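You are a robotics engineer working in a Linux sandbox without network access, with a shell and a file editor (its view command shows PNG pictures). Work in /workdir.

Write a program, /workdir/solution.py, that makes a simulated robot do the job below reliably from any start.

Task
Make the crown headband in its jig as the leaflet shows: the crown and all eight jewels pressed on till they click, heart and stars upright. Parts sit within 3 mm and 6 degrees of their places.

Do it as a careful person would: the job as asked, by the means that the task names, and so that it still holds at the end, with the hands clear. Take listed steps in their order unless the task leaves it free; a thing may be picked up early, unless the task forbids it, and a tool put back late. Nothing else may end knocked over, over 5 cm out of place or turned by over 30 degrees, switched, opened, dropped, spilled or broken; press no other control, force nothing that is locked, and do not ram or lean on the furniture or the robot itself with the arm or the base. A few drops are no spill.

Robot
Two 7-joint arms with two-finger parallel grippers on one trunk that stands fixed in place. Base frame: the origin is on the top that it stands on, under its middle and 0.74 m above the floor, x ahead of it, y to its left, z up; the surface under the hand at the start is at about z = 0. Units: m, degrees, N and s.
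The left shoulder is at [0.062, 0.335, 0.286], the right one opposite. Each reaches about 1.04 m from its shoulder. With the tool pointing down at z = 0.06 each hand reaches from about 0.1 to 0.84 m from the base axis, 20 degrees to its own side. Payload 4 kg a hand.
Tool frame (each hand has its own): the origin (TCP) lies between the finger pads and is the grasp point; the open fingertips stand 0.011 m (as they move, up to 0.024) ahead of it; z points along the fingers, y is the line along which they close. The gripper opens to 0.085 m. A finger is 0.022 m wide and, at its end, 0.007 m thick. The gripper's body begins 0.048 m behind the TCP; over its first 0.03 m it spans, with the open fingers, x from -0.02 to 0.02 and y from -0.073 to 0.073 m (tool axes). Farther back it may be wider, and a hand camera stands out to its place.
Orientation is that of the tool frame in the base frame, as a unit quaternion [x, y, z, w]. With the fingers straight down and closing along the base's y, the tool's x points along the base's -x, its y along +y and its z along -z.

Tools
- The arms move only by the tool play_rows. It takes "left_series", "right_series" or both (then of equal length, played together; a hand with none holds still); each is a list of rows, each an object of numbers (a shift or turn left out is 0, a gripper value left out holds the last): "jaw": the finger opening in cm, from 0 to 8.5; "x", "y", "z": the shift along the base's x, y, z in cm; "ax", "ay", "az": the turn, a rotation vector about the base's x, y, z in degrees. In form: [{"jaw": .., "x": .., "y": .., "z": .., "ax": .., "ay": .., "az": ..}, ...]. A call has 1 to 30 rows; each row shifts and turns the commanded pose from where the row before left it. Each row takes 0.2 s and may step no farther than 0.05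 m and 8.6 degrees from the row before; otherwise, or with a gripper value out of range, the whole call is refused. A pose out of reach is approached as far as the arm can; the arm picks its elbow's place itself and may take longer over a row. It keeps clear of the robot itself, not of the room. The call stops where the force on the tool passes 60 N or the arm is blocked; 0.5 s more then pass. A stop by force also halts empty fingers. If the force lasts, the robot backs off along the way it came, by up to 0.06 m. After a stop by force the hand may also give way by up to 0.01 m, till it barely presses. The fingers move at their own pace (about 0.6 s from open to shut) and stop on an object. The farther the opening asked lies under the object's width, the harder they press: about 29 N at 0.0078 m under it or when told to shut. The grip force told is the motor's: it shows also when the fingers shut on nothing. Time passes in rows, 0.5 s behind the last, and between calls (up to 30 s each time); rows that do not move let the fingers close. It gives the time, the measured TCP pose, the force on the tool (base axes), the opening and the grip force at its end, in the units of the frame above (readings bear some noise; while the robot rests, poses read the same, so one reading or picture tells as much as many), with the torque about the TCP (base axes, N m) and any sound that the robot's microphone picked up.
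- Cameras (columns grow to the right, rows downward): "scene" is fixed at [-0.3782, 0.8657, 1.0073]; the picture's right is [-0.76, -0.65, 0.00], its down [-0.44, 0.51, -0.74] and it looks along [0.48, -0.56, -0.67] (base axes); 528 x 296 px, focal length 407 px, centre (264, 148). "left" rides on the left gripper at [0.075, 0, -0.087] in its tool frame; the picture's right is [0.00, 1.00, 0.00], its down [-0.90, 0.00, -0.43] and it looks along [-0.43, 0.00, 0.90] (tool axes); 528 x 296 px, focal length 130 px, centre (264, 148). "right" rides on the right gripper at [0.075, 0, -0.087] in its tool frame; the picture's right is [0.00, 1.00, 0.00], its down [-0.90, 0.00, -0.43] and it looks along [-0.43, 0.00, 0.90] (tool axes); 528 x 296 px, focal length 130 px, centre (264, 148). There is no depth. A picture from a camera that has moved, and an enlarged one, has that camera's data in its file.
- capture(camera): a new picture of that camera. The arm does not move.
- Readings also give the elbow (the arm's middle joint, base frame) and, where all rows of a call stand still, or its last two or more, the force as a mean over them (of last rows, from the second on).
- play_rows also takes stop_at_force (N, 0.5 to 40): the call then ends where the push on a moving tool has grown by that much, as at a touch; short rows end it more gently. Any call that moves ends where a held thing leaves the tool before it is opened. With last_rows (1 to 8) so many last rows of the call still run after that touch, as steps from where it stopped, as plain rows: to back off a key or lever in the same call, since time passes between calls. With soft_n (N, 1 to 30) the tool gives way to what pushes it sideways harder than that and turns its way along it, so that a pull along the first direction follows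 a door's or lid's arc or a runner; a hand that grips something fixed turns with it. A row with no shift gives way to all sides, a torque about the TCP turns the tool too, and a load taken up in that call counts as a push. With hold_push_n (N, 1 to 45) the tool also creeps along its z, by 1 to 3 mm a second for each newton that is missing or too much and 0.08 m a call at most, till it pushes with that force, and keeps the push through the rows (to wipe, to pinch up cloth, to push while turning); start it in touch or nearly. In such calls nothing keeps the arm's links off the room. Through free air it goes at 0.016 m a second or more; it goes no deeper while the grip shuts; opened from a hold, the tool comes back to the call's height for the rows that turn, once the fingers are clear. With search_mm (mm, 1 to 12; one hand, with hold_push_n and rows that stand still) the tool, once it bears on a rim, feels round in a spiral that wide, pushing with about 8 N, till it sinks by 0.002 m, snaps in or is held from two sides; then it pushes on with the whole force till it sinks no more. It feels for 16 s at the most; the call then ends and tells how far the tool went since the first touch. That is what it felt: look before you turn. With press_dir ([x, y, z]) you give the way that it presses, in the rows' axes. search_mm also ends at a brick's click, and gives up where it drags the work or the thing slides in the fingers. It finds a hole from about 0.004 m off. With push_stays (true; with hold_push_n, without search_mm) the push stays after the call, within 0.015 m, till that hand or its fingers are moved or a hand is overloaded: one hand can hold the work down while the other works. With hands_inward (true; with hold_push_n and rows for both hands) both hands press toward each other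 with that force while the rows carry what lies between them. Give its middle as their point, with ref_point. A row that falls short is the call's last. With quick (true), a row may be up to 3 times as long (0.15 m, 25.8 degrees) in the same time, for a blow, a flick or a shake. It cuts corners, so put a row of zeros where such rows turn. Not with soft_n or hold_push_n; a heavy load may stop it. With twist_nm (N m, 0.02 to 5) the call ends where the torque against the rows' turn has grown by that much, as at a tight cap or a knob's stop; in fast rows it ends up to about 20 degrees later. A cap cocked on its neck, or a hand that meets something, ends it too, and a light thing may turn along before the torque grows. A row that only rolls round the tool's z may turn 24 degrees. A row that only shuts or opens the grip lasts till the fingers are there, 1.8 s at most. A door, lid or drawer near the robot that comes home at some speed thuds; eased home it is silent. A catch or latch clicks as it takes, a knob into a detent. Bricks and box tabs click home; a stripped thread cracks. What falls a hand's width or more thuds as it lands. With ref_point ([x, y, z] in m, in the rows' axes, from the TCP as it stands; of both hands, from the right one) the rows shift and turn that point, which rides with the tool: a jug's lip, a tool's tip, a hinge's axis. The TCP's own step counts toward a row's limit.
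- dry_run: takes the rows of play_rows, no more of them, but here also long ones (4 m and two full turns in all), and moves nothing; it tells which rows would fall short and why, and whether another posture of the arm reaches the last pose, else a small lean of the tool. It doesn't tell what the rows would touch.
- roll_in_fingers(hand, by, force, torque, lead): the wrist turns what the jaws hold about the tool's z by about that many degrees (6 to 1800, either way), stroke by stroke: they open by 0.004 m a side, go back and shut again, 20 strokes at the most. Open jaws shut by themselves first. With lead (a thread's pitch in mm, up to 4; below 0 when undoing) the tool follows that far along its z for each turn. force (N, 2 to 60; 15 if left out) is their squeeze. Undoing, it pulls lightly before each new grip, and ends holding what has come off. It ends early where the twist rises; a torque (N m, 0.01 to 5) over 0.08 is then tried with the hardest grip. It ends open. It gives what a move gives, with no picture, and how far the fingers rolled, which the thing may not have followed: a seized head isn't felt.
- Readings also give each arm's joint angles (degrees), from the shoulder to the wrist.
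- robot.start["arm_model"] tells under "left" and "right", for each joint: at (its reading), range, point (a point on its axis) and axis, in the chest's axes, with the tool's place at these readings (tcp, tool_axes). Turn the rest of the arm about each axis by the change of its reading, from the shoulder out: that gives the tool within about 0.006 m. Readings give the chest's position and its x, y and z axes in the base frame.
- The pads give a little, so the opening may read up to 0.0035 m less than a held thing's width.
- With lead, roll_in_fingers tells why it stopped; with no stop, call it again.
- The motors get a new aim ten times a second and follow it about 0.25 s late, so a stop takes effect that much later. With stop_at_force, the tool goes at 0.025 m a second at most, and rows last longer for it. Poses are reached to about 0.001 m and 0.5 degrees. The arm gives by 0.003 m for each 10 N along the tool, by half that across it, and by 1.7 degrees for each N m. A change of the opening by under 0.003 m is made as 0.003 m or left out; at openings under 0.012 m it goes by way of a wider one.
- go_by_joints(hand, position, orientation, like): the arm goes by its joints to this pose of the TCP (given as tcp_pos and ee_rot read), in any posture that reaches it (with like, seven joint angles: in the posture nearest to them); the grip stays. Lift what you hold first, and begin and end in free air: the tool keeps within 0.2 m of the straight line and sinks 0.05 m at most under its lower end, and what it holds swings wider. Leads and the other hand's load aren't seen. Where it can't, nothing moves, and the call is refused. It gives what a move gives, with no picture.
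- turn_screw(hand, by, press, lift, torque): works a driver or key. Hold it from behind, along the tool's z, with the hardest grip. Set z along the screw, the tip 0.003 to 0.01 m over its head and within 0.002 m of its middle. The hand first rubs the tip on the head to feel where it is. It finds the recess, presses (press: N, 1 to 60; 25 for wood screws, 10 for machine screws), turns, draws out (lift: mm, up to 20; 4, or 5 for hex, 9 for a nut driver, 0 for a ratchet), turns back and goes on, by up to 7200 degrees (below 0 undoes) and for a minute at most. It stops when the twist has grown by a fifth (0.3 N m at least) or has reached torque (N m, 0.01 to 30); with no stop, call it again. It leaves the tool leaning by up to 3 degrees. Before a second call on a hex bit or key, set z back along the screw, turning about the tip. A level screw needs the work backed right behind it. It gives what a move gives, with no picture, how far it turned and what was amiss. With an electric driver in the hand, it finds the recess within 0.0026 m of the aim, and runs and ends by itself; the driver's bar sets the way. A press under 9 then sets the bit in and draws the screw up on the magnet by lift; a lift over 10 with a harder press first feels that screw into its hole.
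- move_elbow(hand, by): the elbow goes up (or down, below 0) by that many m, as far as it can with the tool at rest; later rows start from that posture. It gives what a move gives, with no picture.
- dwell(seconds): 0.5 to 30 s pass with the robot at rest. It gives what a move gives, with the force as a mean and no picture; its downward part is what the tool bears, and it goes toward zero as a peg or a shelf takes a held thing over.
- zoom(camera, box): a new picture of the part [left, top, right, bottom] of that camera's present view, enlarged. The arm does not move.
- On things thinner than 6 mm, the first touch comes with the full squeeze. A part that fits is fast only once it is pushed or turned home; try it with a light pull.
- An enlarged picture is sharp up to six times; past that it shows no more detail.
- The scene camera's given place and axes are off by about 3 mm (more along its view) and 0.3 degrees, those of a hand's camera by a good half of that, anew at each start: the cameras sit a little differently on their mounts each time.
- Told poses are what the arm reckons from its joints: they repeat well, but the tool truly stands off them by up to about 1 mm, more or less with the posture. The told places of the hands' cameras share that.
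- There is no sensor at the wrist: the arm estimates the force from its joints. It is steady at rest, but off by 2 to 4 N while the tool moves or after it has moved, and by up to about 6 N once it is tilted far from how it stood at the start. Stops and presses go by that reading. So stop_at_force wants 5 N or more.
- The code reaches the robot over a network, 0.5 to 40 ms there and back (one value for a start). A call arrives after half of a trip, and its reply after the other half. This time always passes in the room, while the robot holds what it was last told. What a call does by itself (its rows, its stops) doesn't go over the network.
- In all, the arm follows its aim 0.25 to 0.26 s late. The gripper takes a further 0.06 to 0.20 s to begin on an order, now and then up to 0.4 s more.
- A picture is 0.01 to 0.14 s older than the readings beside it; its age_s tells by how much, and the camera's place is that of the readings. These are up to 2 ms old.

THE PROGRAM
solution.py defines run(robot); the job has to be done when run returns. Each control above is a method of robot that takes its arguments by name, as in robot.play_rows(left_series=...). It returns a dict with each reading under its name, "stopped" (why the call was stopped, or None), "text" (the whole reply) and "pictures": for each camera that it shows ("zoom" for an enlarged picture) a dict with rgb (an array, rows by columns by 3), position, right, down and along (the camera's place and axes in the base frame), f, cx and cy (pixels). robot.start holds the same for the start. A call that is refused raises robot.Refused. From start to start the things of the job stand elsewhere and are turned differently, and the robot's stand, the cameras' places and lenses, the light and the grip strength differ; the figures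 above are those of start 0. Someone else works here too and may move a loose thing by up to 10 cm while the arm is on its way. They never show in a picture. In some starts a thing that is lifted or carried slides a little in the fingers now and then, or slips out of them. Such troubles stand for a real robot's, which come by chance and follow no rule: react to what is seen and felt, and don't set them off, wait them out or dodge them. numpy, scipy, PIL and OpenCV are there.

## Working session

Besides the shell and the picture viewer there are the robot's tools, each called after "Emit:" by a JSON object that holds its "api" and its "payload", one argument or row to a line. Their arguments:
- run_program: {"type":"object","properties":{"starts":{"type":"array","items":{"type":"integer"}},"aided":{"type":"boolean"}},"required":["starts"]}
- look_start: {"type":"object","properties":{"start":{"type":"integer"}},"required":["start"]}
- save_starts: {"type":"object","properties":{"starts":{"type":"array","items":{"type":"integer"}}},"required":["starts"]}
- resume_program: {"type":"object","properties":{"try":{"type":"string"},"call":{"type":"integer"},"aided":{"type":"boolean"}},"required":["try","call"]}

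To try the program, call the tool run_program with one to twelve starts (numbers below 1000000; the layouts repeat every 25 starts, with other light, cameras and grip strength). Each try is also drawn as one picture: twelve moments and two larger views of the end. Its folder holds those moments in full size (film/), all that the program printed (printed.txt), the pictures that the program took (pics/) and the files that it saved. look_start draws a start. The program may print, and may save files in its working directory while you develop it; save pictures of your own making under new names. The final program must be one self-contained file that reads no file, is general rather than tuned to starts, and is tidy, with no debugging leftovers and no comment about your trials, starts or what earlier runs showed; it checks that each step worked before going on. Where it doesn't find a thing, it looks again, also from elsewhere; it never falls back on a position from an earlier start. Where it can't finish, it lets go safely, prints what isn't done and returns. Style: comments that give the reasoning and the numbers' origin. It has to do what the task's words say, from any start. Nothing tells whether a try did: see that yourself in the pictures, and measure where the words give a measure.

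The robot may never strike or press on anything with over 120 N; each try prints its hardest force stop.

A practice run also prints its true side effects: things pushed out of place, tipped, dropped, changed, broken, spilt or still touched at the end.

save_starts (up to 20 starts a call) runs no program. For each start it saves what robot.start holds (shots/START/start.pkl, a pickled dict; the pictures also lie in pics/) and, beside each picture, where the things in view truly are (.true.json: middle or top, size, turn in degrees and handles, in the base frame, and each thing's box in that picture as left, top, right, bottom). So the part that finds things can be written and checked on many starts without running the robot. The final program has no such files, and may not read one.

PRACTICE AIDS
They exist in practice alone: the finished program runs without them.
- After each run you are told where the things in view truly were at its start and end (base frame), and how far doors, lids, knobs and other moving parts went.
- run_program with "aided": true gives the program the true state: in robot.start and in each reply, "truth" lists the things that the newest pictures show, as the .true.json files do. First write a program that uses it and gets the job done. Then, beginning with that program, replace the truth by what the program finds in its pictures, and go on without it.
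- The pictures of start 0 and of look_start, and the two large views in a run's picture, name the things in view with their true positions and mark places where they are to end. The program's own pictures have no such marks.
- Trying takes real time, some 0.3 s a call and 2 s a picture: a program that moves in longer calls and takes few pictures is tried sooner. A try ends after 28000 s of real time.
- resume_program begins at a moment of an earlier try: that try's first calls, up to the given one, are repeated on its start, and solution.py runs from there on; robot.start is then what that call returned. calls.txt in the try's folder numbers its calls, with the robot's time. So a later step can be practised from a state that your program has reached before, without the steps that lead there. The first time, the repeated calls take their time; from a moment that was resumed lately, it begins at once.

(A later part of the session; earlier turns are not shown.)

Emit:
{"api": "run_program", "payload": {
  "starts": [0,2,3,9,13,14,17,18]
}}

```text
start 0: the program ran to its end; ended at 84 s after 65 calls; force stops 0; side effects: none; picture: runs/016_start0/film.png
truly, at the start (base frame, m): gold crown middle [0.283, 0.426, 0.007], turned -109.0 degrees; blue star jewel middle [0.229, -0.02, 0.01], turned -46.0 degrees; pink round jewel middle [0.235, -0.132, 0.01], turned -51.0 degrees; purple round jewel middle [0.254, -0.064, 0.01], turned -60.0 degrees; green round jewel middle [0.279, -0.107, 0.01], turned -60.0 degrees; leaflet middle [0.486, 0.293, 0.133], turned -88.0 degrees; jewel tray middle [0.21, -0.089, 0.005], turned -60.0 degrees
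truly, at the end (base frame, m): gold crown middle [0.226, 0.2, 0.023], turned -90.0 degrees; red heart jewel middle [0.21, -0.09, 0.01], turned -35.0 degrees; blue star jewel middle [0.229, -0.02, 0.01], turned -46.0 degrees; blue star jewel middle [0.193, -0.157, 0.01], turned -80.0 degrees; green round jewel middle [0.142, -0.071, 0.01], turned -60.0 degrees; pink round jewel middle [0.235, -0.132, 0.01], turned -51.0 degrees; pink round jewel middle [0.167, -0.114, 0.01], turned -40.0 degrees; pink headband middle [0.147, 0.2, 0.016], turned -90.0 degrees; jewel tray middle [0.21, -0.089, 0.005], turned -60.0 degrees; leaflet middle [0.486, 0.293, 0.133], turned -88.0 degrees
Trouble: neither arm can take the red heart to its place
Trouble: neither arm can take the red heart to its place
Trouble: neither arm can take the red heart to its place
Trouble: neither arm can take the red heart to its place
Trouble: neither arm can take the red heart to its place
Trouble: neither arm can take the red heart to its place
Not done: red heart

start 2: the program ran to its end; ended at 454 s after 417 calls; force stops 0; side effects: none; picture: runs/016_start2/film.png
truly, at the start (base frame, m): gold crown middle [0.13, 0.114, 0.016], turned -22.0 degrees; red heart jewel middle [0.223, -0.292, 0.01], turned -61.0 degrees; blue star jewel middle [0.271, -0.238, 0.01], turned -72.0 degrees; blue star jewel middle [0.179, -0.346, 0.01], turned -106.0 degrees; green round jewel middle [0.171, -0.246, 0.01], turned -86.0 degrees; pink round jewel middle [0.228, -0.342, 0.01], turned -77.0 degrees; purple round jewel middle [0.274, -0.288, 0.01], turned -86.0 degrees; pink round jewel middle [0.174, -0.295, 0.01], turned -66.0 degrees; green round jewel middle [0.278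, -0.338, 0.01], turned -86.0 degrees; leaflet middle [0.487, -0.086, 0.133], turned -94.0 degrees; pink headband middle [0.148, -0.1, 0.016], turned -90.0 degrees; jewel tray middle [0.224, -0.292, 0.005], turned -86.0 degrees
truly, at the end (base frame, m): gold crown middle [0.227, -0.097, 0.023], turned -88.0 degrees; red heart jewel middle [0.216, -0.097, 0.033], turned -87.0 degrees; blue star jewel middle [0.21, -0.127, 0.033], turned -88.0 degrees; blue star jewel middle [0.208, -0.068, 0.033], turned -87.0 degrees; green round jewel middle [0.233, -0.157, 0.033], turned -90.0 degrees; pink round jewel middle [0.25, -0.128, 0.033], turned -56.0 degrees; purple round jewel middle [0.262, -0.096, 0.033], turned -87.0 degrees; pink round jewel middle [0.248, -0.064, 0.033], turned -45.0 degrees; green round jewel middle [0.229, -0.037, 0.033], turned -87.0 degrees; pink headband middle [0.148, -0.1, 0.016], turned -88.0 degrees; jewel tray middle [0.224, -0.292, 0.005], turned -86.0 degrees; leaflet middle [0.487, -0.086, 0.133], turned -94.0 degrees
Trouble: the red heart is no longer where it was seen
Trouble: the red heart is no longer where it was seen
Trouble: the red heart has moved
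Trouble: the blue star did not click

start 3: the program ran to its end; ended at 352 s after 339 calls; force stops 0; side effects: none; picture: runs/016_start3/film.png
truly, at the start (base frame, m): gold crown middle [0.216, 0.278, 0.011], turned -55.0 degrees; red heart jewel middle [0.161, -0.144, 0.01], turned -60.0 degrees; blue star jewel middle [0.209, -0.089, 0.01], turned -71.0 degrees; blue star jewel middle [0.118, -0.198, 0.01], turned -105.0 degrees; pink round jewel middle [0.167, -0.194, 0.01], turned -76.0 degrees; purple round jewel middle [0.212, -0.139, 0.01], turned -85.0 degrees; green round jewel middle [0.216, -0.189, 0.01], turned -85.0 degrees; leaflet middle [0.473, 0.051, 0.133], turned -83.0 degrees; pink headband middle [0.148, 0.1, 0.016], turned -90.0 degrees
truly, at the end (base frame, m): gold crown middle [0.226, 0.099, 0.023], turned -90.0 degrees; red heart jewel middle [0.215, 0.099, 0.033], turned -90.0 degrees; blue star jewel middle [0.208, 0.131, 0.033], turned -20.0 degrees; blue star jewel middle [0.208, 0.069, 0.033], turned -89.0 degrees; green round jewel middle [0.231, 0.159, 0.033], turned -53.0 degrees; pink round jewel middle [0.248, 0.067, 0.033], turned -57.0 degrees; purple round jewel middle [0.262, 0.099, 0.033], turned -56.0 degrees; pink round jewel middle [0.249, 0.131, 0.033], turned -20.0 degrees; green round jewel middle [0.23, 0.039, 0.033], turned -56.0 degrees; pink headband middle [0.147, 0.1, 0.016], turned -91.0 degrees; leaflet middle [0.473, 0.051, 0.133], turned -83.0 degrees; jewel tray middle [0.162, -0.144, 0.005], turned -85.0 degrees
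Trouble: the red heart is no longer where it was seen
Trouble: the red heart is no longer where it was seen

start 9: the program ran to its end; ended at 247 s after 174 calls; force stops 0; side effects: none; picture: runs/016_start9/film.png
truly, at the start (base frame, m): gold crown middle [0.113, -0.138, 0.019], turned 122.0 degrees; red heart jewel middle [0.364, -0.524, 0.01], turned 7.0 degrees; blue star jewel middle [0.332, -0.459, 0.01], turned -4.0 degrees; blue star jewel middle [0.397, -0.585, 0.01], turned -38.0 degrees; green round jewel middle [0.301, -0.555, 0.01], turned -18.0 degrees; pink round jewel middle [0.412, -0.538, 0.01], turned -9.0 degrees; purple round jewel middle [0.38, -0.475, 0.01], turned -18.0 degrees; pink round jewel middle [0.349, -0.571, 0.01], turned 2.0 degrees; green round jewel middle [0.427, -0.491, 0.01], turned -18.0 degrees; leaflet middle [0.356, -0.063, 0.133], turned -40.0 degrees; jewel tray middle [0.364, -0.523, 0.005], turned -18.0 degrees; pink headband middle [0.246, -0.32, 0.016], turned -45.0 degrees
truly, at the end (base frame, m): gold crown middle [0.112, -0.138, 0.02], turned 122.0 degrees; red heart jewel middle [0.364, -0.524, 0.01], turned 7.0 degrees; blue star jewel middle [0.332, -0.459, 0.01], turned -4.0 degrees; blue star jewel middle [0.397, -0.585, 0.01], turned -38.0 degrees; green round jewel middle [0.301, -0.555, 0.01], turned -18.0 degrees; pink round jewel middle [0.412, -0.538, 0.01], turned -9.0 degrees; purple round jewel middle [0.38, -0.475, 0.01], turned -18.0 degrees; green round jewel middle [0.427, -0.491, 0.01], turned -18.0 degrees; pink headband middle [0.246, -0.32, 0.016], turned -45.0 degrees; leaflet middle [0.356, -0.063, 0.133], turned -40.0 degrees; jewel tray middle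 [0.364, -0.523, 0.005], turned -18.0 degrees
Trouble: no clear way for the left arm
Trouble: no clear way for the left arm
Trouble: no clear way for the left arm
Trouble: no clear way for the left arm
Trouble: no clear way for the left arm
Trouble: no clear way for the left arm

start 13: the program ran to its end; ended at 350 s after 278 calls; force stops 0; side effects: none; picture: runs/016_start13/film.png
truly, at the start (base frame, m): gold crown middle [0.146, -0.056, 0.007], turned 82.0 degrees; red heart jewel middle [0.393, -0.476, 0.01], turned -6.0 degrees; blue star jewel middle [0.376, -0.406, 0.01], turned -17.0 degrees; blue star jewel middle [0.411, -0.543, 0.01], turned -51.0 degrees; green round jewel middle [0.324, -0.492, 0.01], turned -31.0 degrees; pink round jewel middle [0.436, -0.501, 0.01], turned -22.0 degrees; purple round jewel middle [0.419, -0.433, 0.01], turned -31.0 degrees; pink round jewel middle [0.367, -0.518, 0.01], turned -11.0 degrees; green round jewel middle [0.461, -0.458, 0.01], turned -31.0 degrees; leaflet middle [0.48, -0.102, 0.133], turned -46.0 degrees; jewel tray middle [0.393, -0.475, 0.005], turned -31.0 degrees; pink headband middle [0.211, -0.284, 0.016], turned -45.0 degrees
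truly, at the end (base frame, m): gold crown middle [0.267, -0.229, 0.023], turned -45.0 degrees; red heart jewel middle [0.259, -0.236, 0.033], turned -46.0 degrees; blue star jewel middle [0.392, -0.438, 0.01], turned -115.0 degrees; blue star jewel middle [0.232, -0.22, 0.033], turned 27.0 degrees; green round jewel middle [0.324, -0.492, 0.01], turned -31.0 degrees; pink round jewel middle [0.436, -0.501, 0.01], turned -22.0 degrees; purple round jewel middle [0.419, -0.433, 0.01], turned -31.0 degrees; pink round jewel middle [0.367, -0.518, 0.01], turned -11.0 degrees; green round jewel middle [0.461, -0.458, 0.01], turned -31.0 degrees; jewel tray middle [0.393, -0.475, 0.005], turned -31.0 degrees; pink headband middle [0.21, -0.284, 0.016], turned -46.0 degrees; leaflet middle [0.48, -0.102, 0.133], turned -46.0 degrees
Trouble: the blue star did not click
Trouble: the blue star has moved
Trouble: the hand was stopped on its way
Trouble: something is in the way of the fingers at the blue star
Trouble: something is in the way of the fingers at the blue star
Trouble: the blue star did not click
Not done: blue star

start 14: the program ran to its end; ended at 68 s after 42 calls; force stops 0; side effects: none; picture: runs/016_start14/film.png
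truly, at the start (base frame, m): gold crown middle [0.07, -0.114, 0.017], turned -129.0 degrees; red heart jewel middle [0.456, -0.506, 0.01], turned -41.0 degrees; blue star jewel middle [0.483, -0.439, 0.01], turned -52.0 degrees; blue star jewel middle [0.432, -0.571, 0.01], turned -86.0 degrees; green round jewel middle [0.39, -0.48, 0.01], turned -66.0 degrees; pink round jewel middle [0.476, -0.551, 0.01], turned -57.0 degrees; purple round jewel middle [0.502, -0.485, 0.01], turned -66.0 degrees; pink round jewel middle [0.41, -0.525, 0.01], turned -46.0 degrees; green round jewel middle [0.522, -0.531, 0.01], turned -66.0 degrees; leaflet middle [0.501, -0.163, 0.133], turned -39.0 degrees; jewel tray middle [0.456, -0.505, 0.005], turned -66.0 degrees
truly, at the end (base frame, m): gold crown middle [0.07, -0.114, 0.017], turned -129.0 degrees; red heart jewel middle [0.456, -0.506, 0.01], turned -41.0 degrees; blue star jewel middle [0.483, -0.439, 0.01], turned -52.0 degrees; blue star jewel middle [0.432, -0.571, 0.01], turned -86.0 degrees; green round jewel middle [0.39, -0.48, 0.01], turned -66.0 degrees; pink round jewel middle [0.476, -0.551, 0.01], turned -57.0 degrees; purple round jewel middle [0.502, -0.485, 0.01], turned -66.0 degrees; pink round jewel middle [0.41, -0.525, 0.01], turned -46.0 degrees; green round jewel middle [0.522, -0.531, 0.01], turned -66.0 degrees; pink headband middle [0.246, -0.32, 0.016], turned -45.0 degrees; leaflet middle [0.501, -0.163, 0.133], turned -39.0 degrees; jewel tray middle [0.456, -0.505, 0.005], turned -66.0 degrees
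Trouble: no clear way for the left arm
Trouble: no clear way for the left arm
Trouble: no clear way for the left arm
Trouble: no clear way for the left arm
Trouble: no clear way for the left arm
Trouble: no clear way for the left arm

start 17: the program ran to its end; ended at 275 s after 217 calls; force stops 0; side effects: none; picture: runs/016_start17/film.png
truly, at the start (base frame, m): gold crown middle [0.196, 0.249, 0.017], turned -125.0 degrees; red heart jewel middle [0.228, -0.286, 0.01], turned -62.0 degrees; blue star jewel middle [0.277, -0.233, 0.01], turned -73.0 degrees; blue star jewel middle [0.183, -0.339, 0.01], turned -107.0 degrees; green round jewel middle [0.177, -0.239, 0.01], turned -87.0 degrees; pink round jewel middle [0.232, -0.336, 0.01], turned -78.0 degrees; purple round jewel middle [0.279, -0.283, 0.01], turned -87.0 degrees; pink round jewel middle [0.179, -0.289, 0.01], turned -67.0 degrees; green round jewel middle [0.282, -0.333, 0.01], turned -87.0 degrees; leaflet middle [0.501, -0.073, 0.133], turned -91.0 degrees; jewel tray middle [0.229, -0.286, 0.005], turned -87.0 degrees; pink headband middle [0.148, 0.0, 0.016], turned -90.0 degrees
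truly, at the end (base frame, m): gold crown middle [0.228, 0.001, 0.023], turned -90.0 degrees; red heart jewel middle [0.217, 0.001, 0.033], turned -90.0 degrees; blue star jewel middle [0.278, -0.233, 0.01], turned -73.0 degrees; blue star jewel middle [0.184, -0.339, 0.01], turned -106.0 degrees; green round jewel middle [0.177, -0.239, 0.01], turned -87.0 degrees; pink round jewel middle [0.233, -0.336, 0.01], turned -78.0 degrees; purple round jewel middle [0.28, -0.284, 0.01], turned -87.0 degrees; pink round jewel middle [0.18, -0.289, 0.01], turned -67.0 degrees; green round jewel middle [0.283, -0.334, 0.01], turned -87.0 degrees; jewel tray middle [0.23, -0.287, 0.005], turned -87.0 degrees; pink headband middle [0.149, 0.0, 0.016], turned -90.0 degrees; leaflet middle [0.501, -0.073, 0.133], turned -91.0 degrees
Trouble: the red heart is no longer where it was seen
Trouble: the red heart did not click
Trouble: the blue star did not click
Trouble: no clear way for the left arm
Trouble: no clear way for the left arm
Trouble: no clear way for the left arm
Trouble: no clear way for the left arm
Trouble: no clear way for the left arm
Not done: blue star

start 18: the program ran to its end; ended at 75 s after 39 calls; force stops 5, the hardest at 85 N; side effects: none; picture: runs/016_start18/film.png
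truly, at the start (base frame, m): red heart jewel middle [0.392, -0.461, 0.01], turned -21.0 degrees; blue star jewel middle [0.395, -0.388, 0.01], turned -32.0 degrees; blue star jewel middle [0.391, -0.53, 0.01], turned -66.0 degrees; green round jewel middle [0.322, -0.458, 0.01], turned -46.0 degrees; pink round jewel middle [0.427, -0.496, 0.01], turned -37.0 degrees; purple round jewel middle [0.428, -0.425, 0.01], turned -46.0 degrees; pink round jewel middle [0.356, -0.494, 0.01], turned -26.0 degrees; green round jewel middle [0.463, -0.461, 0.01], turned -46.0 degrees; leaflet middle [0.468, -0.121, 0.133], turned -38.0 degrees; jewel tray middle [0.392, -0.46, 0.005], turned -46.0 degrees; pink headband middle [0.246, -0.32, 0.016], turned -45.0 degrees
truly, at the end (base frame, m): gold crown middle [0.094, -0.121, 0.018], turned 76.0 degrees; red heart jewel middle [0.392, -0.461, 0.01], turned -21.0 degrees; blue star jewel middle [0.395, -0.388, 0.01], turned -32.0 degrees; blue star jewel middle [0.391, -0.53, 0.01], turned -66.0 degrees; green round jewel middle [0.322, -0.458, 0.01], turned -46.0 degrees; pink round jewel middle [0.427, -0.496, 0.01], turned -37.0 degrees; purple round jewel middle [0.428, -0.425, 0.01], turned -46.0 degrees; pink round jewel middle [0.356, -0.494, 0.01], turned -26.0 degrees; green round jewel middle [0.463, -0.461, 0.01], turned -46.0 degrees; leaflet middle [0.468, -0.121, 0.133], turned -38.0 degrees; pink headband middle [0.246, -0.32, 0.016], turned -45.0 degrees; jewel tray middle [0.392, -0.46, 0.005], turned -46.0 degrees
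Trouble: the hand was stopped on its way
Trouble: the hand was stopped on its way
Trouble: the hand was stopped on its way
Trouble: the hand was stopped on its way
Trouble: the hand was stopped on its way
Trouble: the hand was stopped on its way
```

```bash
cd /workdir; python3 my/sum.py 016 | cut -c1-900; echo; head -22 runs/016_start18/log.txt | cut -c1-260; echo; head -12 runs/016_start14/log.txt | cut -c1-200; echo;  head -34 runs/016_start9/log.txt | grep -v fit# | cut -c1-200
```

```text
0 cro r48/7 ok-0.3 | red T:neither arm can take the red heart to its place | red T:neither arm can take the red heart to its place | red T:neither arm can take the red heart to its place | red T:neither arm can take the red heart to its place | red T:neither arm can take the red heart to its place | red T:neither arm can take the red heart to its place
2 cro r0/13 ok-0.3 | red l0/0 T:the red heart is no longer where it was seen | red r0/21 T:the red heart is no longer where it was seen | red l0/0 q0.5@pick q0.0@pick T:the red heart has moved | red l0/0 slip[0.3,-0.1,1.9][0,0,-1] ok1.1 | blu l0/0 ok-0.3 | blu l0/0 MISS1.9 MISS2.5 T:the blue star did not click | blu l0/0 ok0.6 | pur l0/0 slip[0.0,0.4,-0.1][0,0,3] ok0.6 | pin l0/0 slip[0.7,0.2,-2.0][0,0,-6] ok-1.2 | pin l0/0 slip[0.7,0.2,-2.0][0,0,4] ok-1.4 | gre l0/3 ok-0.6 | gre l0/0 ok-0.8
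3 cro r0/8 ok-0.5 | red r0/6 T:the red heart is no longer where it was seen | red r0/3 T:the red heart is no longer where it was seen | red l0/0 ok1. | blu l0/0 ok0.2 | blu l0/0 ok-0.6 | pur l0/0 ok0.6 | pin l0/0 ok1.5 | pin l0/0 ok1.2 | gre l0/3 ok1. | gre l0/0 ok0.8
9 cro l-48/14 T:no clear way for the left arm | cro l-48/14 T:no clear way for the left arm | cro l-48/14 T:no clear way for the left arm | cro l-48/14 T:no clear way for the left arm | cro l-48/14 T:no clear way for the left arm | cro l-48/14 T:no clear way for the left arm
13 cro l-25/5 ok-0.8 | red r0/12 slip[1.3,-0.5,0.9][0,0,1] ok1.9 | blu r0/9 ok1.1 | blu r0/6 MISS2.2 MISS2.5 T:the blue star did not click | blu r0/6 q0.5@pick q0.0@pick T:the blue star has moved | blu r0/6 T:the hand was stopped on its way | blu r0/6 !!["stopped in row 7 (right hand): the force on the tool changed by as m T:something is in the way of the fingers at the blue star | blu r0/6 !!["stopped in row 7 (right hand): the force on the tool changed by as m T:something is in the way of the fingers at the blue star | blu r0/6 MISS2.5 MISS2.8 T:the blue star did not click !!["stopped in row 13 (right hand): the force on the tool changed by as 
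14 cro l0/0 !!['head pan, tilt: [-7.4, 68.8]', 'hardest press of base, trunk or arm  !!['head pan, tilt: [-7.4, 68.8]', 'hardest press of base, trunk or arm  !!['head pan, tilt: [-7.4, 68.8]', 'hardest press of base, trunk or arm  !!['head pan, tilt: [-7.4, 68.8]', 'hardest press of base, trunk or arm  !!['head pan, tilt: [-7.4, 68.8]', 'hardest press of base, trunk or arm  !!['head pan, tilt: [-7.4, 68.8]', 'hardest press of base, trunk or arm  T:no clear way for the left arm !!['head pan, tilt: [-7.4, 68.8]', 'hardest press of base, trunk or arm  !!['head pan, tilt: [-7.4, 68.8]', 'hardest press of base, trunk or arm  | cro l0/0 T:no clear way for the left arm !!['head pan, tilt: [-7.4, 68.8]', 'hardest press of base, trunk or arm  !!['head pan, tilt: [-7.4, 68.8]', 'hardest press of base, trunk or arm  | cro l0/0 T:no clear way for the left arm !!['head pan, tilt: [-7.4, 68.8]', 'hard
17 cro r0/12 ok-0. | red r0/3 T:the red heart is no longer where it was seen | red l0/0 slip[0.4,-0.2,3.3][0,0,-1] MISS1.3 MISS1.7 T:the red heart did not click | red l0/0 ok1.5 | blu l0/0 slip[0.1,0.1,2.5][0,0,-1] MISS-0.4 MISS0.9 T:the blue star did not click T:no clear way for the left arm T:no clear way for the left arm T:no clear way for the left arm T:no clear way for the left arm T:no clear way for the left arm
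18 cro l0/0 !!['stops so far: 1, the hardest at 85 N'] T:the hand was stopped on its way !!['stops so far: 1, the hardest at 85 N'] !!['stops so far: 1, the hardest at 85 N'] | cro l0/0 !!['stops so far: 2, the hardest at 85 N'] T:the hand was stopped on its way !!['stops so far: 2, the hardest at 85 N'] !!['stops so far: 2, the hardest at 85 N'] | cro l0/0 !!['stops so far: 3, the hardest at 85 N'] T:the hand was stopped on its way !!['stops so far: 3, the hardest at 85 N'] !!['stops so far: 3, the hardest at 85 N'] | cro l0/0 !!['stops so far: 4, the hardest at 85 N'] T:the hand was stopped on its way !!['stops so far: 4, the hardest at 85 N'] !!['stops so far: 4, the hardest at 85 N'] | cro l0/0 !!['stops so far: 5, the hardest at 85 N'] T:the hand was stopped on its way !!['stops so far: 5, the hardest at 85 N'] !!['stops so far: 5, the hardest at 85 N'] | cro l0/0 !!['stops so far: 

survey leaflet [ 197. -186.    0.] yaw -128.0 tilt 0.0 tab [498. 114.  20.] yaw -54.0 tilt 0.0 mounts ['[0.74 1.89 0.01] [ 0.14  0.08 -0.01]', '[1.33 2.   0.34] [ 0.16 -0.02 -0.14]']
== crown t=8.0 [  94. -122.   18.] yaw 70.0 tilt 0.0
  plan left across 0 tool [  86.  -119.1   26.9] yaw -110.0 tilt 0.0 spin 0 gap 0.019 0.163
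   !! travel 34.1 ['stops so far: 1, the hardest at 85 N']
 TROUBLE pick Trouble('the hand was stopped on its way') t=34.1
   !! let_go 35.1 ['stops so far: 1, the hardest at 85 N']
   !! let_go 36.2 ['stops so far: 1, the hardest at 85 N']
  let go
== crown t=36.2 [  94. -122.   18.] yaw 70.0 tilt 0.0
  plan left across 0 tool [  86.  -119.1   26.9] yaw -110.0 tilt 0.0 spin 0 gap 0.019 0.163
   !! travel 40.7 ['stops so far: 2, the hardest at 85 N']
 TROUBLE pick Trouble('the hand was stopped on its way') t=40.7
   !! let_go 41.6 ['stops so far: 2, the hardest at 85 N']
   !! let_go 42.8 ['stops so far: 2, the hardest at 85 N']
  let go
== crown t=42.8 [  94. -122.   18.] yaw 70.0 tilt 0.0
  plan left across 0 tool [  86.  -119.1   26.9] yaw 70.0 tilt 0.0 spin 0 gap 0.019 0.163
   !! travel 49.0 ['stops so far: 3, the hardest at 85 N']
 TROUBLE pick Trouble('the hand was stopped on its way') t=49.0
   !! let_go 50.0 ['stops so far: 3, the hardest at 85 N']
   !! let_go 51.1 ['stops so far: 3, the hardest at 85 N']
  let go

   !! survey 0.9 ['head pan, tilt: [-7.4, 68.8]']
   !! survey 1.8 ['head pan, tilt: [-7.4, 68.8]']
   !! survey 6.1 ['head pan, tilt: [-7.4, 68.8]']
   !! survey 8.9 ['head pan, tilt: [-7.4, 68.8]']
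   !! survey 13.4 ['head pan, tilt: [-7.4, 68.8]']
   !! survey 14.9 ['the left forearm leant on something, up to 50 N', 'head pan, tilt: [-7.4, 68.8]', 'hardest press of base, trunk or arm so far: 36 N', 'stops so far: 1', 'stopped in row 4 (left han
survey leaflet [ 440. -240.    0.] yaw -39.0 tilt 0.0 tab [ 285. -273.   20.] yaw -42.0 tilt 0.0 mounts ['[-0.84 -0.18  1.86] [ 0.03  0.07 -0.01]', '[1.14 0.49 0.13] [-0.19 -0.09  0.05]']
   !! travel 25.8 ['head pan, tilt: [-7.4, 68.8]', 'hardest press of base, trunk or arm so far: 36 N', 'stops so far: 1']
== crown t=25.8 [  73. -113.   18.] yaw -140.0 tilt 0.0
  plan left across 0 tool [  78.5 -119.5   26.9] yaw -140.0 tilt 0.0 spin 0 gap 0.003 0.050
   !! travel 34.8 ['head pan, tilt: [-7.4, 68.8]', 'hardest press of base, trunk or arm so far: 36 N', 'stops so far: 1']
   !! travel 45.7 ['head pan, tilt: [-7.4, 68.8]', 'hardest press of base, trunk or arm so far: 36 N', 'stops so far: 1']

survey leaflet [ 297. -137.    0.] yaw -40.0 tilt 0.0 tab [ 291. -279.   20.] yaw -48.0 tilt 0.0 mounts ['[-0.39  0.87 -1.73] [ 0.01  0.05 -0.05]', '[-1.58  1.45 -3.97] [ 0.13  0.02 -0.15]']
== crown t=9.0 [ 107. -143.   18.] yaw 130.0 tilt 0.0
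  plan left across -25 tool [ 123.5 -163.2   29.5] yaw 145.8 tilt 0.0 spin 0 gap 0.034 0.046
  tab [ 287.2 -278.2   19.5] yaw -44.9 tilt 0.0
   match 0.80 [ 113. -139.   18.] yaw 120.0 tilt 0.0
  plan left across -48 tool [ 153.6 -172.4   26.4] yaw 154.3 tilt 14.0 spin 0 gap 0.063 0.063
  picked w 60.0/60.5 grip 27.3
 TROUBLE place Trouble('no clear way for the left arm') t=62.4
  let go
== crown t=80.3 [ 115.2 -138.2   18. ] yaw 120.0 tilt 0.0
  plan left across -25 tool [ 128.  -160.9   29.5] yaw 135.8 tilt 0.0 spin 0 gap 0.030 0.049
   match 0.79 [ 113.2 -138.2   18. ] yaw 120.0 tilt 0.0
  plan left across -48 tool [ 153.8 -172.3   26.7] yaw 154.5 tilt 13.6 spin 0 gap 0.063 0.063
  picked w 60.0/60.5 grip 26.5
 TROUBLE place Trouble('no clear way for the left arm') t=97.3
  let go
== crown t=115.0 [ 115.2 -138.2   18. ] yaw 120.0 tilt 0.0
  plan left across -25 tool [ 128.  -160.9   29.5] yaw 135.8 tilt 0.0 spin 0 gap 0.030 0.049
   match 0.78 [ 113.2 -140.2   18. ] yaw 120.0 tilt 0.0
  plan left across -48 tool [ 153.6 -172.6   26.7] yaw 154.4 tilt 13.7 spin 0 gap 0.063 0.063
```

View /workdir/runs/016_start18/film.png

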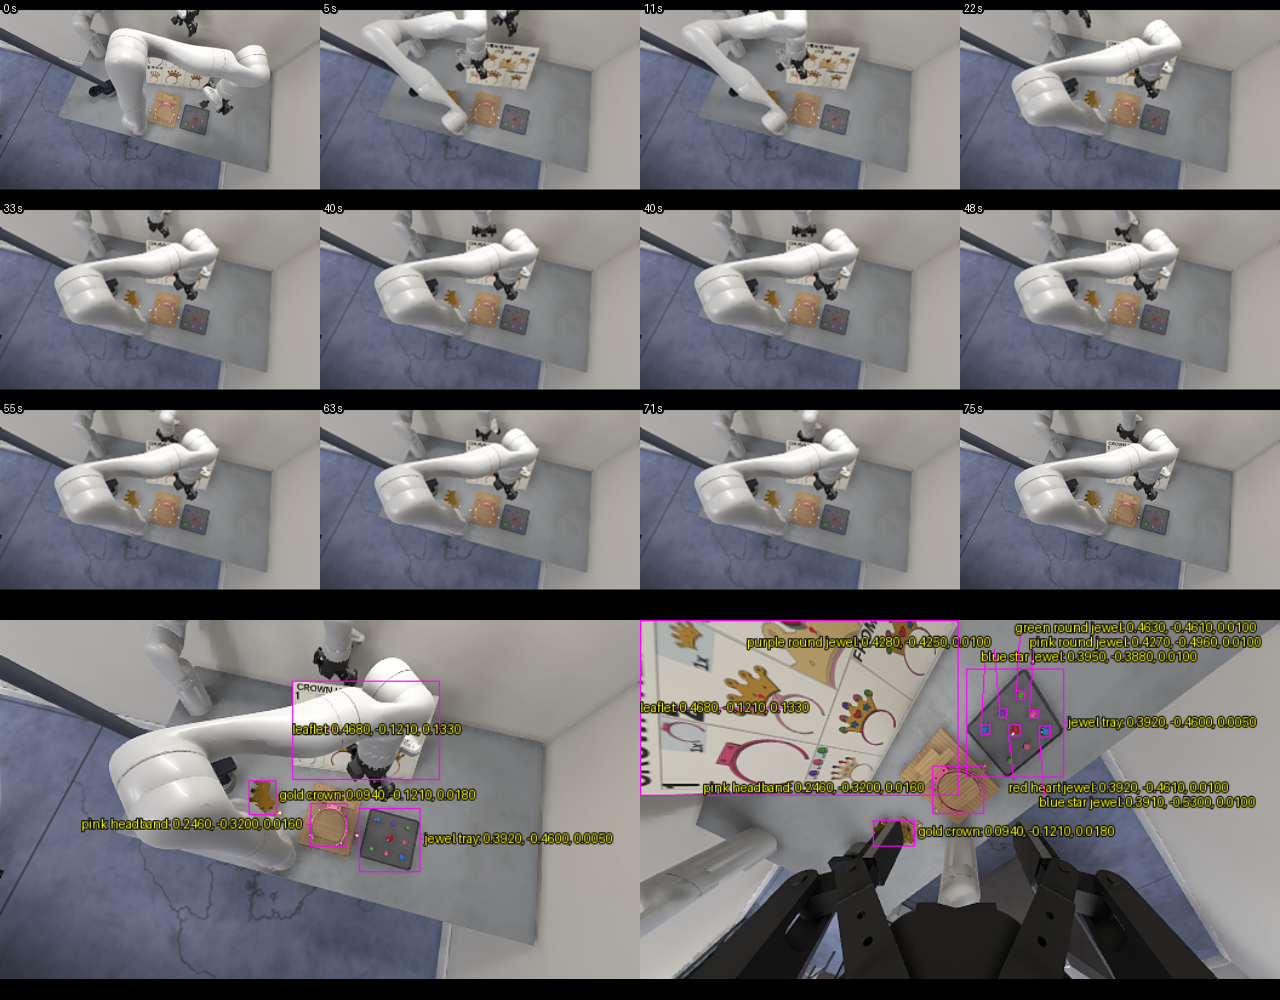

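```bash
cd /workdir && cat build.sh && wc -l src/*.py my/dbg.py && cat src/p1_head.py src/p2_parts.py
```

```text
#!/bin/bash
cd /workdir
if [ "$1" = final ]; then cat src/p[1-9]*.py > solution.py; else cat src/p[1-9]*.py my/dbg.py "$@" > solution.py; fi
python3 -m py_compile solution.py && wc -l solution.py
   77 src/p1_head.py
  149 src/p2_parts.py
  336 src/p3_vision.py
  153 src/p4_arm.py
  430 src/p5_job.py
   55 my/dbg.py
 1200 total
"""Make the crown headband in its jig: the crown first, then the heart, the stars and the round jewels.

The hand cameras are calibrated on their own finger pads. Each part is found by its colour and
then measured by fitting its known outline to the edges in enlarged pictures: where it lies, how
it sits in the fingers, and where it has to go. A part counts as done when it has clicked and is
seen in its place. Lengths are in metres and angles in degrees unless a name says otherwise.
"""
from itertools import product

import cv2
import numpy as np
from scipy import ndimage
from scipy.optimize import least_squares
from scipy.spatial.transform import Rotation

MM = 0.001


# ---------------------------------------------------------------------------------------------
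# Poses, as 4 x 4 matrices
# ---------------------------------------------------------------------------------------------

def pose(position=(0, 0, 0), rotation=np.eye(3)):
    T = np.eye(4)
    T[:3, :3], T[:3, 3] = rotation, position
    return T


def shift(x=0.0, y=0.0, z=0.0):
    return pose((x, y, z))


def turn(axis, degrees):
    return pose(rotation=Rotation.from_euler(axis, degrees, degrees=True).as_matrix())


def nudge(step):
    """The pose for three shifts and a rotation vector in radians."""
    return pose(step[:3], Rotation.from_rotvec(step[3:]).as_matrix())


def inv(T):
    return np.linalg.inv(T)


def apply(T, points):
    return np.asarray(points, float) @ T[:3, :3].T + T[:3, 3]


def unit(v):
    return v / np.linalg.norm(v, axis=-1, keepdims=True)


def wrap(angle, period=360.0):
    return (angle + period / 2) % period - period / 2


def yaw_of(T):
    return np.degrees(np.arctan2(T[1, 0], T[0, 0]))


def tilt_of(T):
    return np.degrees(np.arccos(np.clip(T[2, 2], -1, 1)))


def turn_between(A, B):
    """Rotation vector in degrees and base axes that takes A's orientation to B's."""
    return Rotation.from_matrix(B[:3, :3] @ A[:3, :3].T).as_rotvec(degrees=True)


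def flat(x, y, z, yaw):
    return shift(x, y, z) @ turn('z', yaw)


# The fingers straight down, closing along y, with the camera on the -x side.
DOWN = turn('y', 180)

# ---------------------------------------------------------------------------------------------
# The parts' shapes, measured in rectified close-ups. In each part's frame y points to its top
# as the leaflet draws it, z out of its face, and the outline lies in z = 0.
# ---------------------------------------------------------------------------------------------

class Outline:
    """Points along edges, each with the edge's direction and the direction out of the shape."""

    def __init__(self, points, along, outward):
        self.points, self.along, self.outward = (np.array(a, float) for a in (points, along, outward))

    @classmethod
    def of_polygon(cls, corners, spacing, margin):
        """Corners in mm, anticlockwise; a margin is left at each corner, where edges blur together."""
        points, along = [], []
        for a, b in zip(corners, np.roll(corners, -1, axis=0)):
            length = np.linalg.norm(b - a)
            count = max(1, round((length - 2 * margin) / spacing))
            for s in margin + (np.arange(count) + 0.5) / count * (length - 2 * margin):
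                points.append([*(a + (b - a) * s / length), 0])
                along.append([*((b - a) / length), 0])
        return cls(np.array(points) * MM, along, np.cross(along, [0, 0, 1]))

    def where(self, keep):
        return Outline(self.points[keep], self.along[keep], self.outward[keep])

    def hollow(self):
        return Outline(self.points, self.along, -self.outward)

    def __add__(self, other):
        return Outline(np.r_[self.points, other.points], np.r_[self.along, other.along],
                       np.r_[self.outward, other.outward])


def mirrored(right_half):
    """The polygon that is symmetric about x = 0, from its right half listed bottom to top."""
    return np.array(right_half + [(-x, y) for x, y in right_half[::-1] if x], float)


def ring(radii, count, centre=(0, 0)):
    """A regular polygon with a corner at the top; with two radii, a star."""
    a = np.radians(90 + 360 * np.arange(count) / count)
    return np.resize(radii, count)[:, None] * np.c_[np.cos(a), np.sin(a)] + centre


# The crown: a plate with five spikes, each ending in a disc. Its frame lies in the top face.
DISCS = [(-60.0, 5.8), (-32.0, 23.8), (0.0, 37.0), (32.0, 23.8), (60.0, 5.8)]
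DISC_RADIUS = 8.85
CROWN_ARC_Y = -28.5
CROWN_BODY = mirrored([(10.0, CROWN_ARC_Y), (26.6, -33.2), (41.1, -42.3), DISCS[4], (40.2, -3.8),
                       DISCS[3], (15.0, 9.5), DISCS[2]])
CROWN_POLYGONS = [CROWN_BODY] + [ring(DISC_RADIUS, 24, c) for c in DISCS]
CROWN_THICK = 7.0 * MM


def crown_outline():
    body = Outline.of_polygon(CROWN_BODY, 1.6, 1.5)
    from_discs = np.linalg.norm(body.points[:, None, :2] / MM - DISCS, axis=2).min(axis=1)
    outline = body.where(from_discs > DISC_RADIUS + 1.5)
    for corners in CROWN_POLYGONS[1:]:
        disc = Outline.of_polygon(corners, 3, 0)
        depth = [cv2.pointPolygonTest(CROWN_BODY.astype(np.float32), tuple(p[:2] / MM), True) for p in disc.points]
        outline += disc.where(np.array(depth) < -1.5)
    return outline


CROWN_OUTLINE = crown_outline()

# The band's tab. Its frame lies in the top face, midway between the two holes.
TAB_Z = 20.0 * MM
HOLE_X = 15.0
TAB_CORNERS = mirrored([(24.0, -8.0), (24.0, 7.0)])
HOLES = [ring(3.05, 16, (x, 0)) for x in (-HOLE_X, HOLE_X)]
BAND = mirrored([(0, -11.5), (16, -14), (31, -22), (45, -37), (54, -57), (56, -78), (52, -100), (41, -123),
                 (44, -125), (55, -102), (60, -78), (57.5, -56), (48, -35), (33, -19), (17, -10.5), (0, -8)])


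def tab_outline():
    rim = Outline.of_polygon(TAB_CORNERS, 1.0, 1.5)
    outline = rim.where(rim.outward[:, 1] > -0.5)  # the lower side runs into the band
    for corners in HOLES:
        outline += Outline.of_polygon(corners, 2, 0).hollow()
    return outline


TAB_OUTLINE = tab_outline()
BAND_HUE = 338
# Where the crown's frame lies when its pegs are home in the holes.
CROWN_SEAT = shift(y=18.0 * MM, z=7.5 * MM)

# A jewel is a faceted stone on an upright silver setting. Its frame lies over the socket,
# level with the stone's rim; the polygons are that rim.
SETTING = 8.3 * MM
STONE = 3.7 * MM
TRAY_Z = 4.0 * MM


PAD_WIDTH = 22.0


class Grip:
    """The pads laid against a shape: they close along its y turned by angle, across mm to the side."""

    def __init__(self, polygons, angle, across=0.0):
        edge = np.concatenate([Outline.of_polygon(p, 0.2, 0).points for p in polygons])
        x, y, _ = apply(turn('z', -angle), edge).T
        y = y[np.abs(x / MM - across) < PAD_WIDTH / 2]
        self.width, self.across = np.ptp(y), across
        self.frame = turn('z', angle) @ shift(across * MM, y.min() + self.width / 2)


class Kind:
    """A kind of part. Its sides go down by thick; rest_z is its frame's usual height at the start."""

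    def __init__(self, name, hue, polygons, outline, symmetry, thick, rest_z, grips):
        self.name, self.hue, self.polygons, self.outline = name, hue, polygons, outline
        self.symmetry, self.thick, self.rest_z = symmetry, thick, rest_z
        self.grips = [Grip(polygons, *grip) for grip in grips]
        self.radius = np.linalg.norm(outline.points, axis=1).max()


def jewel(name, hue, corners, symmetry, grip_angle=0):
    return Kind(name, hue, [corners], Outline.of_polygon(corners, 0.6, 0.7), symmetry, SETTING, TRAY_Z + SETTING,
                [(grip_angle,)])


# Each spike of the crown stands square on a piece of its arc, which gives five grips.
CROWN = Kind('crown', None, CROWN_POLYGONS, CROWN_OUTLINE, 360, CROWN_THICK, 18 * MM,
             [(0, 0), (-15.8, 25), (15.8, -25), (-32.1, 48), (32.1, -48)])
# Heart and star are held point against two points, the round jewels by two flats: none can turn.
HEART = jewel('red heart', 358, mirrored([(0, -11.8), (6.0, -6.8), (10.6, -1.05), (11.75, 3.75), (9.3, 8.6),
                                          (4.85, 9.4), (0, 5.6)]), 360)
STAR = jewel('blue star', 212, ring((11.3, 6.3), 10), 72)
PURPLE, PINK, GREEN = (jewel(name + ' round jewel', hue, ring(7.7, 10), 36, 18)
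                       for name, hue in (('purple', 268), ('pink', 340), ('green', 110)))
JEWELS = [HEART, STAR, PURPLE, PINK, GREEN]

# The leaflet's steps 3, 4 and 5 in their order: which jewel goes on which stud of the crown (mm).
STEPS = [(HEART, (0.0, -8.0)), (STAR, (-30.3, -17.3)), (STAR, (30.3, -17.3)), (PURPLE, DISCS[2]),
         (PINK, DISCS[1]), (PINK, DISCS[3]), (GREEN, DISCS[0]), (GREEN, DISCS[4])]

# The leaflet stands like an easel. Its frame lies in the middle of its front bottom edge, with y
# pointing back. It is known by where its face is coloured and where blank (mm across, mm up).
LEAFLET_HALF_WIDTH, LEAFLET_HEIGHT, LEAFLET_DEPTH, LEAFLET_SLOPE = 0.21, 0.265, 0.195, 60.0
LEAFLET_COLOURED = [(-148, 228), (-48, 214), (15, 178), (45, 175), (80, 170), (52, 203), (158, 215), (88, 258),
                    (190, 258), (-150, 75), (-40, 98), (-8, 92), (128, 87), (-140, 131)]
LEAFLET_BLANK = [(-152, 185), (-57, 168), (147, 168), (-160, 32), (-35, 42), (128, 42), (-90, 110), (35, 50),
                 (75, 70), (185, 70), (-70, 255), (30, 245), (135, 288), (60, 20), (-90, 20), (190, 20)]
```

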